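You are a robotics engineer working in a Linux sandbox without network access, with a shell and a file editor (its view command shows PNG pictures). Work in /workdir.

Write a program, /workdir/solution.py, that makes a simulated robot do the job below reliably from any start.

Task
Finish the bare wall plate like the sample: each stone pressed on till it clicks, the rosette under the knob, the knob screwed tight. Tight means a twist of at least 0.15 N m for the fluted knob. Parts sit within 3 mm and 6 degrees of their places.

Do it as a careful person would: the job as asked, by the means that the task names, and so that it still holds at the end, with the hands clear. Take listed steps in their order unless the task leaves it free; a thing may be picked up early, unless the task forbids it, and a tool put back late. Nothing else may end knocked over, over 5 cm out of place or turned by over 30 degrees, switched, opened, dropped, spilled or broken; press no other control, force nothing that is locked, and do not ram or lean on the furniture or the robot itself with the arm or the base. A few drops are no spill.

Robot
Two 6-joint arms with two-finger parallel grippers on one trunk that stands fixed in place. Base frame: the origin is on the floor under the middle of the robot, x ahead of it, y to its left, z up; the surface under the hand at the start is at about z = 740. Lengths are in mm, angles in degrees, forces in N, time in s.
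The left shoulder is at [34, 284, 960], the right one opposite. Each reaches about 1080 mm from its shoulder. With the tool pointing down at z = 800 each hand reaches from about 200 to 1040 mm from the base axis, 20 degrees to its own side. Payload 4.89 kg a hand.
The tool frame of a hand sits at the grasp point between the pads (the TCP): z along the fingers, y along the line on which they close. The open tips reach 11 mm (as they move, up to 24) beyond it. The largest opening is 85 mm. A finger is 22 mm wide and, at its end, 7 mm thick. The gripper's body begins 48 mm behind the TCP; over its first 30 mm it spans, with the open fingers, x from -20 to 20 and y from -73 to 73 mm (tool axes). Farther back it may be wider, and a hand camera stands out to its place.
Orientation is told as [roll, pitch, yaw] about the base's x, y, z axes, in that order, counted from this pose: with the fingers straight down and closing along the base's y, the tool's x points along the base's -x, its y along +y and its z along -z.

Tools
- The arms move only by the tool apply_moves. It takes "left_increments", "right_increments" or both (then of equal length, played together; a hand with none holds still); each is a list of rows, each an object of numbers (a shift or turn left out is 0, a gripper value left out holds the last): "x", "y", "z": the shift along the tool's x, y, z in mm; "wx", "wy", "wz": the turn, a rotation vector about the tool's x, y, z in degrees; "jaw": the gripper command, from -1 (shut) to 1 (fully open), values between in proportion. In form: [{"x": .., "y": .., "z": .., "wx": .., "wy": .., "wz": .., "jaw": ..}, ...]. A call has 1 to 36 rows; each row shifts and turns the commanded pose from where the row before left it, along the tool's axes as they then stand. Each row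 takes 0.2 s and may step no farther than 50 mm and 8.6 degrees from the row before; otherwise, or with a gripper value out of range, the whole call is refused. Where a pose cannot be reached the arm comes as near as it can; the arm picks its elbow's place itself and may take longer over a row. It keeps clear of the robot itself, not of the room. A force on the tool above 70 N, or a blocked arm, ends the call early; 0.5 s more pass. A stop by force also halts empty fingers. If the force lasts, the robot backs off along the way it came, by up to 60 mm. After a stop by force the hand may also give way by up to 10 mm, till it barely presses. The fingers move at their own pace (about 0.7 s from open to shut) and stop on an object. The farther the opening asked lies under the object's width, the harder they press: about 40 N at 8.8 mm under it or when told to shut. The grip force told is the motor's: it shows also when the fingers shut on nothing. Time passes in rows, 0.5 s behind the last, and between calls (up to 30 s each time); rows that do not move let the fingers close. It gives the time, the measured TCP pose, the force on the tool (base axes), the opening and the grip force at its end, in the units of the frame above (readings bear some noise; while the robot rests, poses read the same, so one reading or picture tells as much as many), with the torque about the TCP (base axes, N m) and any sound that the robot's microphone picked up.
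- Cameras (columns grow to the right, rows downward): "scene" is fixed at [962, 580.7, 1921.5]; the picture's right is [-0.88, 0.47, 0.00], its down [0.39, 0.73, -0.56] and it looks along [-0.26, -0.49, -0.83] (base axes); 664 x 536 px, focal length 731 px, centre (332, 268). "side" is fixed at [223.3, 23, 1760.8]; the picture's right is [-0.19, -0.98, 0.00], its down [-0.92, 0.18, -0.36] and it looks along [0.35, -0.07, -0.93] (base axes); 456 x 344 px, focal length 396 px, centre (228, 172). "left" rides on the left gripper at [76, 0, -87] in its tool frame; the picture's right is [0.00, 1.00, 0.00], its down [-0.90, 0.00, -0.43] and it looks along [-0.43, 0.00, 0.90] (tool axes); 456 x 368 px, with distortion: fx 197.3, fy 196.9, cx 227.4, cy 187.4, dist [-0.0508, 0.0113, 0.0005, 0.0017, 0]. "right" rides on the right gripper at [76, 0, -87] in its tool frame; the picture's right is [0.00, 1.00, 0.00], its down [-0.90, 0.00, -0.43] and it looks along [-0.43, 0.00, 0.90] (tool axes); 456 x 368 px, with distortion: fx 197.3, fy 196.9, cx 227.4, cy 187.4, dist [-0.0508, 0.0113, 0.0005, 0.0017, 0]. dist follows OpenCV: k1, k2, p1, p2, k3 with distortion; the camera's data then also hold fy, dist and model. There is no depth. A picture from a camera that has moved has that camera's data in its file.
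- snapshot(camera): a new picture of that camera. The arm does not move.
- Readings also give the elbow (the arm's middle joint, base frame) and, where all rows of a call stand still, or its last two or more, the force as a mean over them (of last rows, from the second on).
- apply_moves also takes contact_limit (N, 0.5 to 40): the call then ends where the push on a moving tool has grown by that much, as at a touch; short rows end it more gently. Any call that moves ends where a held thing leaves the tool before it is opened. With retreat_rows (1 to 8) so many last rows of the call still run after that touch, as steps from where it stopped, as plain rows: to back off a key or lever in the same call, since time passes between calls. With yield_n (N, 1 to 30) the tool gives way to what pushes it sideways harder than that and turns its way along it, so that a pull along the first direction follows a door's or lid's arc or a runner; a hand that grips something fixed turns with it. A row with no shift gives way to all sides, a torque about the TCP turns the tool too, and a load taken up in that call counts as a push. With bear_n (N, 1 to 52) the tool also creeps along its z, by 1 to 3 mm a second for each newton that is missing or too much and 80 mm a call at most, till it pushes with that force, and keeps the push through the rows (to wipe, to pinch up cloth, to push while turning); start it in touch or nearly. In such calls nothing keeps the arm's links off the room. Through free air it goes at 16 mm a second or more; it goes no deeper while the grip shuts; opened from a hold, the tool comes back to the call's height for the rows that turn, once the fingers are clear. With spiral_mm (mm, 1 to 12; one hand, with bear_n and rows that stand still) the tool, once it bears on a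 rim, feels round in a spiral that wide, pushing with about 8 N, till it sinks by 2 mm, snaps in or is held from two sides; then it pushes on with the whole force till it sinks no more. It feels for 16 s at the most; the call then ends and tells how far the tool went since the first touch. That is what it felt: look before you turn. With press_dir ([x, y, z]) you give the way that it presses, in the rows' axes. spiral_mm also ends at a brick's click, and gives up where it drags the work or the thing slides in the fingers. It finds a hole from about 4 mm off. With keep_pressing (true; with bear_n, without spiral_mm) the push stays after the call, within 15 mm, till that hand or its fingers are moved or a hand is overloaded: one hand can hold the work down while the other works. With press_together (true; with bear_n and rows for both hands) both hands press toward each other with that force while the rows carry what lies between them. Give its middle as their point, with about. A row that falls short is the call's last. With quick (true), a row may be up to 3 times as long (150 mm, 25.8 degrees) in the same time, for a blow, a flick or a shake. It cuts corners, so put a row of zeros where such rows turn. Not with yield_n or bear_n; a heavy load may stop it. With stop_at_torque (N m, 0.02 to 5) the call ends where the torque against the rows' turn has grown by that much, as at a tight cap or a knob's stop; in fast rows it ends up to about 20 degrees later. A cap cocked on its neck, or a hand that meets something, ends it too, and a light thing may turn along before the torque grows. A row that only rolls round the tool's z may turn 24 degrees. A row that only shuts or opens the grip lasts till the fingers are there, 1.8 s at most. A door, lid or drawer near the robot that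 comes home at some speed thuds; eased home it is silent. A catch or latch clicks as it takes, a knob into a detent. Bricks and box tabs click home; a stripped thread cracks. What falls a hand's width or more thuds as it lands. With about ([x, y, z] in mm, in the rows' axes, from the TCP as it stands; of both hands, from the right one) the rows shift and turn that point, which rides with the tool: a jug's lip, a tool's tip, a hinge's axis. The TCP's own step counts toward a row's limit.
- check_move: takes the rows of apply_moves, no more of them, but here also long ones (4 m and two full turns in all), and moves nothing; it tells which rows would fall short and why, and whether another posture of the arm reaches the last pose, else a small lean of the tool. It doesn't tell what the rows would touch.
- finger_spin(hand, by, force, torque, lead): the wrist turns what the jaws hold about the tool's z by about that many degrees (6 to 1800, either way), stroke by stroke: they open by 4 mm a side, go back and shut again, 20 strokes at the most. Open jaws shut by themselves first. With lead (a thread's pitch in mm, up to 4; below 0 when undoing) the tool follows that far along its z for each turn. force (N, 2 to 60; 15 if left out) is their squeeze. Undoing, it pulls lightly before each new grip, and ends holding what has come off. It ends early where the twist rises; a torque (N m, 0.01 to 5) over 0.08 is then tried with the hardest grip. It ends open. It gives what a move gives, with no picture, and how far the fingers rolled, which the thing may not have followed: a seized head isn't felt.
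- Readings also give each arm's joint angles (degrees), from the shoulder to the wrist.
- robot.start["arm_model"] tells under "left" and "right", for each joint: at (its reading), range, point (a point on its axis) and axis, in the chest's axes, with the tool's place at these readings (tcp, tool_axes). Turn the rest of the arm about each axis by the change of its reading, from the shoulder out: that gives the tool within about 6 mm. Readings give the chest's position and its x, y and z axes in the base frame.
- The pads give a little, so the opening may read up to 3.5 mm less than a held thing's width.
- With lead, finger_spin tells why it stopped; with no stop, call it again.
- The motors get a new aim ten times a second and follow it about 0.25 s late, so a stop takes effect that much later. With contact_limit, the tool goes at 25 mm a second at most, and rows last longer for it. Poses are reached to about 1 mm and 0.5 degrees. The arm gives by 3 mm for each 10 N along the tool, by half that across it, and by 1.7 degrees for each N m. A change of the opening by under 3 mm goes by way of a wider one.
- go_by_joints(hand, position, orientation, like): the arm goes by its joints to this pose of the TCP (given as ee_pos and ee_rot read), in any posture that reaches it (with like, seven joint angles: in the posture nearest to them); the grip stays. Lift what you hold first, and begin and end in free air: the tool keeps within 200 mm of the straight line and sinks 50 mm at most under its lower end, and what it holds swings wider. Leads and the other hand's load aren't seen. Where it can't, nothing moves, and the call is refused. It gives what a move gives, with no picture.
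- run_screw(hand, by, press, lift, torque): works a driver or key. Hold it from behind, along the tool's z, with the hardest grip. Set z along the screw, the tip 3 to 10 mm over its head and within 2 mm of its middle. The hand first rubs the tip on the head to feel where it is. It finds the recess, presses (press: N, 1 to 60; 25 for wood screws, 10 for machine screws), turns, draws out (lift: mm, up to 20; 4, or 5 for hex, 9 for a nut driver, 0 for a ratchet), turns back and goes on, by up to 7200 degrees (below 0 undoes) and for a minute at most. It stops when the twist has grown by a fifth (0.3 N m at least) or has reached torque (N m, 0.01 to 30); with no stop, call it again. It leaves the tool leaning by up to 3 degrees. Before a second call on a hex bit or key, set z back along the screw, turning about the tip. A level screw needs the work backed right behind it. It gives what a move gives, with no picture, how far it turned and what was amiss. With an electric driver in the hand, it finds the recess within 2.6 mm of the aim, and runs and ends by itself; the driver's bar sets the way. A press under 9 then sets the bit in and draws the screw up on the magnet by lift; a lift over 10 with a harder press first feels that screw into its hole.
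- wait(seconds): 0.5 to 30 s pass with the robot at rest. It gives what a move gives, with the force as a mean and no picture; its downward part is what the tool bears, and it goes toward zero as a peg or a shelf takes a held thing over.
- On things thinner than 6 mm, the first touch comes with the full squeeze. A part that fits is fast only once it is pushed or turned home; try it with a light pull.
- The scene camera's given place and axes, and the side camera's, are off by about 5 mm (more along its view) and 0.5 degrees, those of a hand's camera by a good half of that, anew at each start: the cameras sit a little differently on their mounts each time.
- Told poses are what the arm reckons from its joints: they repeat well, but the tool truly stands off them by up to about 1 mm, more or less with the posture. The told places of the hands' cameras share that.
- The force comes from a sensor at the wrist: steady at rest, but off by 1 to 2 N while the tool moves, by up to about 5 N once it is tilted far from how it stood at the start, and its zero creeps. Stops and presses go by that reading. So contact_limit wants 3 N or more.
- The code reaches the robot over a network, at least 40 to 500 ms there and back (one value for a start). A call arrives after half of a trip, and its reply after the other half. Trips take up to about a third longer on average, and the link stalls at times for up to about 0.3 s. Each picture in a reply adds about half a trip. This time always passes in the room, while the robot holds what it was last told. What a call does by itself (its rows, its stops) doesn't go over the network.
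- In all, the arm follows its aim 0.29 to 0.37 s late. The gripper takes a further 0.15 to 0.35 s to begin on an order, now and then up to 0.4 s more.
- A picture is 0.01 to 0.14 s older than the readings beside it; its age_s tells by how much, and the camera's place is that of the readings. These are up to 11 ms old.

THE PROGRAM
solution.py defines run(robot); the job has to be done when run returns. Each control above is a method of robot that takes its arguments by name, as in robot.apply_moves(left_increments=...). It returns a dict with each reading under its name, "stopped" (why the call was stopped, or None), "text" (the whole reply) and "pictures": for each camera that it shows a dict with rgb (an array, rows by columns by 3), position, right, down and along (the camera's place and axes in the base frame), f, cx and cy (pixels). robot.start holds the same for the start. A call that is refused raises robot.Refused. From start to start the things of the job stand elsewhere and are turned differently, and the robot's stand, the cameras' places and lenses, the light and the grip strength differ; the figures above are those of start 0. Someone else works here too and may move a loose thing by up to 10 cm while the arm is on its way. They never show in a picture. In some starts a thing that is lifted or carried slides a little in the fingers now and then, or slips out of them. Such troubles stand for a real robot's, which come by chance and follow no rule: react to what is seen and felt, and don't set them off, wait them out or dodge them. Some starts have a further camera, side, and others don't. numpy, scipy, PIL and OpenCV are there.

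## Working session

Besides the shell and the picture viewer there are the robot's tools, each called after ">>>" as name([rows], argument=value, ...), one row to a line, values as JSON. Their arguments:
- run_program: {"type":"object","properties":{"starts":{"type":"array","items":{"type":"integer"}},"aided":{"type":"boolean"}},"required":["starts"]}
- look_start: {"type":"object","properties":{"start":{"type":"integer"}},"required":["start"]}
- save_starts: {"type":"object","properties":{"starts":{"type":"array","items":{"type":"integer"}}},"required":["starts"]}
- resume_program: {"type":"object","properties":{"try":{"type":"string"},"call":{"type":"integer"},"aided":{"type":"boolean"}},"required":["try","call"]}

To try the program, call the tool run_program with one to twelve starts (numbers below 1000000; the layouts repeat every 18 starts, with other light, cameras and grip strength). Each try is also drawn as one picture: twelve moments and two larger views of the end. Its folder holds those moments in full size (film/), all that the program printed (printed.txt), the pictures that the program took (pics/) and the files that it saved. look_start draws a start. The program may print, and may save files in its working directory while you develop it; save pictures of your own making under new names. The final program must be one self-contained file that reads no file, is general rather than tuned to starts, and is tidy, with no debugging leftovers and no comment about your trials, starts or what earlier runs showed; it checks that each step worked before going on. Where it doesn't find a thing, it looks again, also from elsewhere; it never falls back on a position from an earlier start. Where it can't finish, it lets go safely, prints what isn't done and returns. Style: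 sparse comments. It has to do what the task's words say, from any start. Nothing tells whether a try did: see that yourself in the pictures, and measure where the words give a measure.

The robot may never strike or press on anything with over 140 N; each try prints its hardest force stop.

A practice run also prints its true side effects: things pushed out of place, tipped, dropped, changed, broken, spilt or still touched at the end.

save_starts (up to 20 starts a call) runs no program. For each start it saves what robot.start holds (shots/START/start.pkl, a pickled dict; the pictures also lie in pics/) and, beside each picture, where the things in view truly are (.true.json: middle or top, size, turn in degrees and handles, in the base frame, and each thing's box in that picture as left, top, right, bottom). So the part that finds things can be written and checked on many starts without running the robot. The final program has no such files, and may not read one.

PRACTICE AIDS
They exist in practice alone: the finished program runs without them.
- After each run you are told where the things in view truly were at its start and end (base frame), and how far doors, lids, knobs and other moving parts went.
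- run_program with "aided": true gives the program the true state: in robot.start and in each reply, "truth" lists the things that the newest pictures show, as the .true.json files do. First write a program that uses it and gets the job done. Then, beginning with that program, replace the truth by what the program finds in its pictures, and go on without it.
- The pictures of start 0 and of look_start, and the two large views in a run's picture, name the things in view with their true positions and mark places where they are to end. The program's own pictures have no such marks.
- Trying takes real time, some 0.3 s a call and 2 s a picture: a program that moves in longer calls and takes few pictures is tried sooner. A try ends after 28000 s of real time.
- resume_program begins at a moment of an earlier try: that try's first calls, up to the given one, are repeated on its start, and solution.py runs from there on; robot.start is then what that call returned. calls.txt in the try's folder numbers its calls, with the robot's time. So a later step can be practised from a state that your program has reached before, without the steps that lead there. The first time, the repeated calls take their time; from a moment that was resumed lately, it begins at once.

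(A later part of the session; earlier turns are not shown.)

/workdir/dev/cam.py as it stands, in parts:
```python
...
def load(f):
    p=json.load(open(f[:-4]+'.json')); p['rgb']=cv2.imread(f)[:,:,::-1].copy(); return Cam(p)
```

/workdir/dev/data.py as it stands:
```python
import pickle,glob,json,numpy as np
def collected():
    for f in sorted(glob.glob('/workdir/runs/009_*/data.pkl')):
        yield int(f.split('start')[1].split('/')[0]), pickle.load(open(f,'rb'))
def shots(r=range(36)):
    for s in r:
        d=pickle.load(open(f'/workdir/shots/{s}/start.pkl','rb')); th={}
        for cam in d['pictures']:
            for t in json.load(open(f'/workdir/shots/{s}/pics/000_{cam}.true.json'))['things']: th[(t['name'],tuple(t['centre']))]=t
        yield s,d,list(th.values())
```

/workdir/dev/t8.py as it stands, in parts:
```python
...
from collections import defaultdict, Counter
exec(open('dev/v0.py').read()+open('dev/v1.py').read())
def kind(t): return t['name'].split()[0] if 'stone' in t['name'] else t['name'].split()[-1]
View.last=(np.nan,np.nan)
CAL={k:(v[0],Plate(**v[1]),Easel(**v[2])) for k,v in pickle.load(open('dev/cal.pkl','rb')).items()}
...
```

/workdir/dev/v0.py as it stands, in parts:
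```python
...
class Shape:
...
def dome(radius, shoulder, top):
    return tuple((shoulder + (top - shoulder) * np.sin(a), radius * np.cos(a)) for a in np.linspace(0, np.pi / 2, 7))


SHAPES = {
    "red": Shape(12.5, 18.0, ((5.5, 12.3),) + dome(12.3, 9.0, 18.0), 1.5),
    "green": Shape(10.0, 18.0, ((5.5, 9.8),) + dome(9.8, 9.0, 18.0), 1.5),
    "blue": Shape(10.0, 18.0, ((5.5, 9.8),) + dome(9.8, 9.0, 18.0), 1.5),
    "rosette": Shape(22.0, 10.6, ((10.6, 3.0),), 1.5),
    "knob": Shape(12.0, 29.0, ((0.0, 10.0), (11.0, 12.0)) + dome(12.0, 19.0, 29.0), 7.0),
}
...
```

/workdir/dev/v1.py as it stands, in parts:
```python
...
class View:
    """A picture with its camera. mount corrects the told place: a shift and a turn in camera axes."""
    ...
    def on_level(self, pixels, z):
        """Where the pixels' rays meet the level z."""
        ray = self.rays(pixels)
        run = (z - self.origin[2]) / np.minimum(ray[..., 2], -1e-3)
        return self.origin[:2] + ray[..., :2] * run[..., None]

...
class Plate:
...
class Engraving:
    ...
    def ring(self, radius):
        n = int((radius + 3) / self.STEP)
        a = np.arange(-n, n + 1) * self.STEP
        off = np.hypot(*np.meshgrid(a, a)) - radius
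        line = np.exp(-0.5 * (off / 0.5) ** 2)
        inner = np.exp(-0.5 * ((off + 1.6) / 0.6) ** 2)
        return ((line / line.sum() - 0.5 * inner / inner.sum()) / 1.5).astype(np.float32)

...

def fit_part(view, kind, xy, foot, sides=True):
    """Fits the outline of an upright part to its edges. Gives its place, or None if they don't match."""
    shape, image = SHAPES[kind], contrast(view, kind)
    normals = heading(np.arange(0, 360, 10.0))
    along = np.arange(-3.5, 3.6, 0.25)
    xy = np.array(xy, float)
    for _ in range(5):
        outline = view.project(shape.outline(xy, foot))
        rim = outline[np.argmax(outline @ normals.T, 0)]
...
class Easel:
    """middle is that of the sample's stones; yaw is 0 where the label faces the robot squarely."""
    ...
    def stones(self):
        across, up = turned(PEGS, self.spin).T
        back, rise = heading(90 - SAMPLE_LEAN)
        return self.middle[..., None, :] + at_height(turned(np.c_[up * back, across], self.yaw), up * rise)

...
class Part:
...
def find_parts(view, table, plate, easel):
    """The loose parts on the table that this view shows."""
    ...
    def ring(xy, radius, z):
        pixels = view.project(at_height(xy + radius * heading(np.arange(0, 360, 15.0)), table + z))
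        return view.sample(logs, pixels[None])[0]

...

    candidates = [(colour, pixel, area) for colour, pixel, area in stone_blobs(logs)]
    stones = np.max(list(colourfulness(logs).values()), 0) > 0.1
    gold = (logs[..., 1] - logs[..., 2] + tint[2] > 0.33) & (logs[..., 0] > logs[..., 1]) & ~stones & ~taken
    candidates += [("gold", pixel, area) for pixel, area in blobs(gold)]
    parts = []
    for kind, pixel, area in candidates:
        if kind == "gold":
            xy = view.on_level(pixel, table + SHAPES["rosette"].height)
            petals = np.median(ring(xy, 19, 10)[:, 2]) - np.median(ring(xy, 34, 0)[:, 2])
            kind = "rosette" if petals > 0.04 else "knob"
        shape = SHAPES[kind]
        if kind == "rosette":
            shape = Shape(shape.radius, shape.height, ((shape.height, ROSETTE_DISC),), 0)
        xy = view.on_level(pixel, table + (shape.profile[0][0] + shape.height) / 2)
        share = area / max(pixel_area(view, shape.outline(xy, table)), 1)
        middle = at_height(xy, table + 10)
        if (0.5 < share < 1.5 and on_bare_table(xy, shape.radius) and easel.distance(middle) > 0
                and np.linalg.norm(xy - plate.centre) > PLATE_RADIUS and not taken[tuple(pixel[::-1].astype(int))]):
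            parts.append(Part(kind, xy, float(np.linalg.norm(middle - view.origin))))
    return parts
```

```bash
cd /workdir; python3 - <<'E'
import pickle,numpy as np
for s in (0,7,20,33):
    d=pickle.load(open(f'shots/{s}/start.pkl','rb'))
    print(s,[k for k in d if not k.startswith(('left','right'))],d['chest position'],d['left_ee_pos'],d['right_ee_pos'],d['left_ee_rot'])
m=d['arm_model']['left']; print(m.keys() if isinstance(m,dict) else m)
for j in m['joints']: print(j)
print(m['tcp'])
E
```

```text
0 ['stopped', 'text', 'time', 'chest position', 'chest axes', 'pictures', 'arm_model'] [0.1, -0.1, 960.0] [647.9, 171.4, 1010.5] [612.8, -380.4, 1029.5] [0.0, -0.1, 0.0]
7 ['stopped', 'text', 'time', 'chest position', 'chest axes', 'pictures', 'arm_model'] [-0.1, 0.1, 960.0] [656.3, 343.2, 984.5] [526.6, -192.6, 1019.5] [0.0, 0.0, 0.0]
20 ['stopped', 'text', 'time', 'chest position', 'chest axes', 'pictures', 'arm_model'] [-0.1, 0.1, 960.0] [556.2, 66.8, 1049.9] [637.9, -379.7, 1040.5] [0.0, 0.0, 0.0]
33 ['stopped', 'text', 'time', 'chest position', 'chest axes', 'pictures', 'arm_model'] [0.2, 0.1, 960.0] [524.6, 196.5, 1062.2] [517.5, -314.0, 1018.2] [0.0, 0.0, -0.1]
dict_keys(['at', 'range', 'point', 'axis', 'slides', 'tcp', 'tool_axes'])Traceback (most recent call last):
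  File "<stdin>", line 6, in <module>
KeyError: 'joints'
```

```bash
cd /workdir; python3 - <<'E'
import pickle,numpy as np
d=pickle.load(open(f'shots/0/start.pkl','rb'))
for k,v in d['arm_model']['right'].items(): print(k,np.round(np.array(v,float),2).tolist())
E
grep -n "snap'\|heard" runs/00[4-8]*/printed.txt | cut -c1-420 | head -5; grep -n "rose to" runs/008*/printed.txt | cut -c1-400
```

```text
at [-9.86, 8.3, 0.0, 97.86, 106.13, 90.16, -10.0]
range [[-170.0, 170.0], [-95.0, 112.0], [0.0, 0.0], [2.0, 164.0], [-66.0, 273.0], [-170.0, 170.0], [-175.0, 175.0]]
point [[60.0, -420.0, 0.0], [83.6, -284.0, 0.0], [83.6, -284.0, 0.0], [121.6, -423.6, 420.5], [492.6, -488.1, 311.4], [514.3, -363.0, 311.4], [612.8, -380.4, 211.4]]
axis [[0.0, 0.0, 1.0], [0.17, 0.99, 0.0], [0.0, 0.0, 0.0], [0.17, 0.99, 0.0], [-0.17, -0.99, 0.0], [-0.99, 0.17, 0.0], [-0.0, -0.0, -1.0]]
slides [0.0, 0.0, 0.0, 0.0, 0.0, 0.0, 0.0]
tcp [612.6, -380.8, 69.3]
tool_axes [[-1.0, -0.0, 0.0], [-0.0, 1.0, -0.0], [-0.0, -0.0, -1.0]]
runs/005_start0/printed.txt:98:   >> ['heard: snap'] {'heard': 'snap'}
runs/006_start0/printed.txt:39:   >> ['the left tool went since the first touch: [0.6, -4.1, -5.4]', 'heard: snap', 'stopped in row 8 (left hand): it sank and bears again, or is held from two sides; the commanded pose is now the measured one'] {'the left tool went since the first touch': [0.6, -4.1, -5.4], 'heard': 'snap'}
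runs/006_start0/printed.txt:61:   >> ['the left tool went since the first touch: [-0.3, -0.4, -3.8]', 'heard: snap', 'stopped in row 8 (left hand): it sank and bears again, or is held from two sides; the commanded pose is now the measured one'] {'the left tool went since the first touch': [-0.3, -0.4, -3.8], 'heard': 'snap'}
2:   >> ['fingers rolled: 8.0', 'strokes: 2', 'stopped: the twist at the wrist rose to the torque asked for'] {'fingers rolled': 8.0, 'strokes': 2}
```

```bash
cd /workdir; python3 - <<'E'
import re
s=open('dev/v0.py').read()
s=s.replace('((5.5, 12.3),) + dome(12.3, 9.0, 18.0), 1.5','((5.8, 11.9),) + dome(11.9, 9.0, 17.7), 2.0')
s=s.replace('"green": Shape(10.0, 18.0, ((5.5, 9.8),) + dome(9.8, 9.0, 18.0), 1.5','"green": Shape(10.0, 18.0, ((5.9, 9.2),) + dome(9.2, 9.0, 17.5), 2.0')
s=s.replace('((5.5, 9.8),) + dome(9.8, 9.0, 18.0), 1.5','((5.8, 9.4),) + dome(9.4, 9.0, 17.7), 2.0')
s=s.replace('((0.0, 10.0), (11.0, 12.0)) + dome(12.0, 19.0, 29.0)','((0.5, 9.3), (11.0, 11.4)) + dome(11.4, 19.0, 28.5)')
open('dev/v0.py','w').write(s)
s=open('dev/v1.py').read()
s=s.replace("def fit_part(view, kind, xy, foot, sides=True):","def fit_part(view, kind, xy, foot):")
s=s.replace("np.c_[up * back, across]","np.c_[up * back, -across]")
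old=s[s.index("            xy = view.on_level(pixel, table + SHAPES[\"rosette\"].height)"):s.index("        shape = SHAPES[kind]\n        if kind == \"rosette\":")]
new='''            top = SHAPES["rosette"].height
            xy = view.on_level(pixel, table + top)
            face = np.concatenate([ring(xy, r, top)[:, 1] for r in (8, 10, 12)])
            hole = np.median(face) - min(ring(xy, r, top)[:, 1].min() for r in (0, 1.5, 3))
            FEAT.append((xy, hole, np.percentile(face, 90) - np.percentile(face, 10), np.median(ring(xy, 19, 10)[:, 2]) - np.median(ring(xy, 34, 0)[:, 2])))
            kind = "rosette" if hole > np.ptp(np.percentile(face, [10, 90])) else "knob"
'''
s=s.replace(old,new)
open('dev/v1.py','w').write(s)
E
cat > dev/t11.py <<'E'
import sys,time; sys.path.insert(0,'dev')
from data import *
exec(open('dev/v0.py').read()+open('dev/v1.py').read())
def kind(t): return t['name'].split()[0] if 'stone' in t['name'] else t['name'].split()[-1]
CAL={k:(v[0],Plate(**v[1]),Easel(**v[2])) for k,v in pickle.load(open('dev/cal.pkl','rb')).items()}
out={'knob':[],'rosette':[]}
for s,D in collected():
    for d in D:
        m,p,e=CAL[s,'left' if d['cam']=='scene' else d['cam']]
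        v=View(d['pic'],m*(d['cam']!='scene')); FEAT=[]
        P=find_parts(v,p.table,p,e)
        for xy,*f in FEAT:
            for t in d['truth']:
                if kind(t) in out and np.linalg.norm(xy-t['centre'][:2])<30 and any(np.linalg.norm(q.xy-xy)<30 and q.kind in out for q in P): out[kind(t)].append((*f,d['cam']=='scene'))
import matplotlib; matplotlib.use('Agg'); import matplotlib.pyplot as plt
for k,v in out.items(): v=np.array(v); plt.scatter(v[:,0],v[:,1],s=10+40*v[:,3],label=k)
plt.legend(); plt.savefig('dev/a.png')
E
python3 dev/t11.py 2>&1 | tail -3; sed -i 's/^View.last=/FEAT=[];View.last=/' dev/t8.py; python3 dev/t8.py 2>&1 | grep -v 'Warn\|nanvar\|len(w)'
```

```text
    import matplotlib; matplotlib.use('Agg'); import matplotlib.pyplot as plt
    ^^^^^^^^^^^^^^^^^
ModuleNotFoundError: No module named 'matplotlib'
11 scene 14 hands 14 []
13 scene 10 hands 14 []
19 scene 14 hands 14 []
30 scene 13 hands 14 []
5 scene 8 hands 14 []
8 scene 14 hands 14 []
false [(11, 'left', 'near', 'knob', [862.0, 21.0], 558)]
[(100, array([ 3.6,  7.6, 13.5])), (300, array([ 4.3,  9.5, 16.9])), (500, array([ 5.3, 15.6, 25.4]))]
green 0 20 1 fail 0 mean [ 0.4   1.12  0.78 -0.55  0.  ] sd [0. 0. 0. 0. 0.]
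green 20 35 11 fail 1 mean [ 0.22 -0.51  0.92 -0.32  0.  ] sd [0.41 0.3  0.13 0.14 0.  ]
green 35 48 12 fail 2 mean [ 0.14  0.81  0.93 -0.2   0.  ] sd [0.31 0.66 0.07 0.67 0.  ]
green 48 62 23 fail 4 mean [ 0.12 -0.16  0.96 -0.12  0.  ] sd [0.72 0.66 0.05 0.32 0.  ]
green 62 90 24 fail 1 mean [ 0.69 -0.08  0.95 -0.52  0.  ] sd [1.19 0.54 0.1  0.42 0.  ]
blue 0 20 1 fail 1 mean [  nan   nan  0.75 -2.35   nan] sd [nan nan  0.  0. nan]
blue 20 35 8 fail 0 mean [-0.2  -0.36  1.   -0.26  0.  ] sd [0.6  0.56 0.01 0.1  0.  ]
blue 35 48 5 fail 0 mean [ 0.23  0.05  0.81 -0.35  0.  ] sd [0.88 0.7  0.17 0.27 0.  ]
blue 48 62 13 fail 1 mean [ 0.09 -0.22  0.99 -0.09  0.  ] sd [0.66 0.52 0.02 0.13 0.  ]
blue 62 90 18 fail 1 mean [ 0.64 -0.28  0.95 -0.47  0.  ] sd [1.35 0.75 0.1  0.15 0.  ]
red 0 20 3 fail 0 mean [ 0.22  0.11  0.95 -0.55  0.  ] sd [0.43 0.57 0.03 0.13 0.  ]
red 20 35 11 fail 0 mean [-0.15 -0.28  0.93 -0.17  0.  ] sd [0.53 0.47 0.08 0.23 0.  ]
red 35 48 7 fail 0 mean [-0.53  0.01  0.91  0.01  0.  ] sd [0.73 0.63 0.08 0.24 0.  ]
red 48 62 27 fail 3 mean [ 0.2  -0.11  0.89 -0.05  0.  ] sd [0.87 0.57 0.15 0.22 0.  ]
red 62 90 29 fail 1 mean [ 0.15 -0.13  0.95 -0.5   0.  ] sd [1.45 0.57 0.08 0.41 0.  ]
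knob 20 35 2 fail 0 mean [ 0.1  -0.02  0.89 -0.2   0.  ] sd [0.21 0.6  0.   0.   0.  ]
knob 35 48 3 fail 1 mean [-2.1   0.29  0.96 -0.52  0.  ] sd [0.36 0.6  0.03 0.21 0.  ]
knob 48 62 5 fail 0 mean [-0.79  0.31  0.92 -0.26  0.  ] sd [0.28 0.59 0.04 0.04 0.  ]
knob 62 90 5 fail 0 mean [-1.4  -0.01  0.86 -0.28  0.  ] sd [0.96 0.29 0.08 0.17 0.  ]
rosette 20 35 2 fail 0 mean [-0.5  -0.53  1.   -0.11  0.49] sd [0.27 0.46 0.   0.16 0.29]
rosette 35 48 2 fail 0 mean [ 0.18  0.11  1.    0.07 -0.12] sd [0.05 0.25 0.   0.02 0.19]
rosette 48 62 7 fail 1 mean [ 0.11 -0.42  1.   -0.19  1.92] sd [0.51 0.44 0.01 0.24 0.96]
rosette 62 90 4 fail 0 mean [ 0.99 -0.39  0.97  0.11  0.86] sd [0.82 0.73 0.03 0.11 3.86]
```

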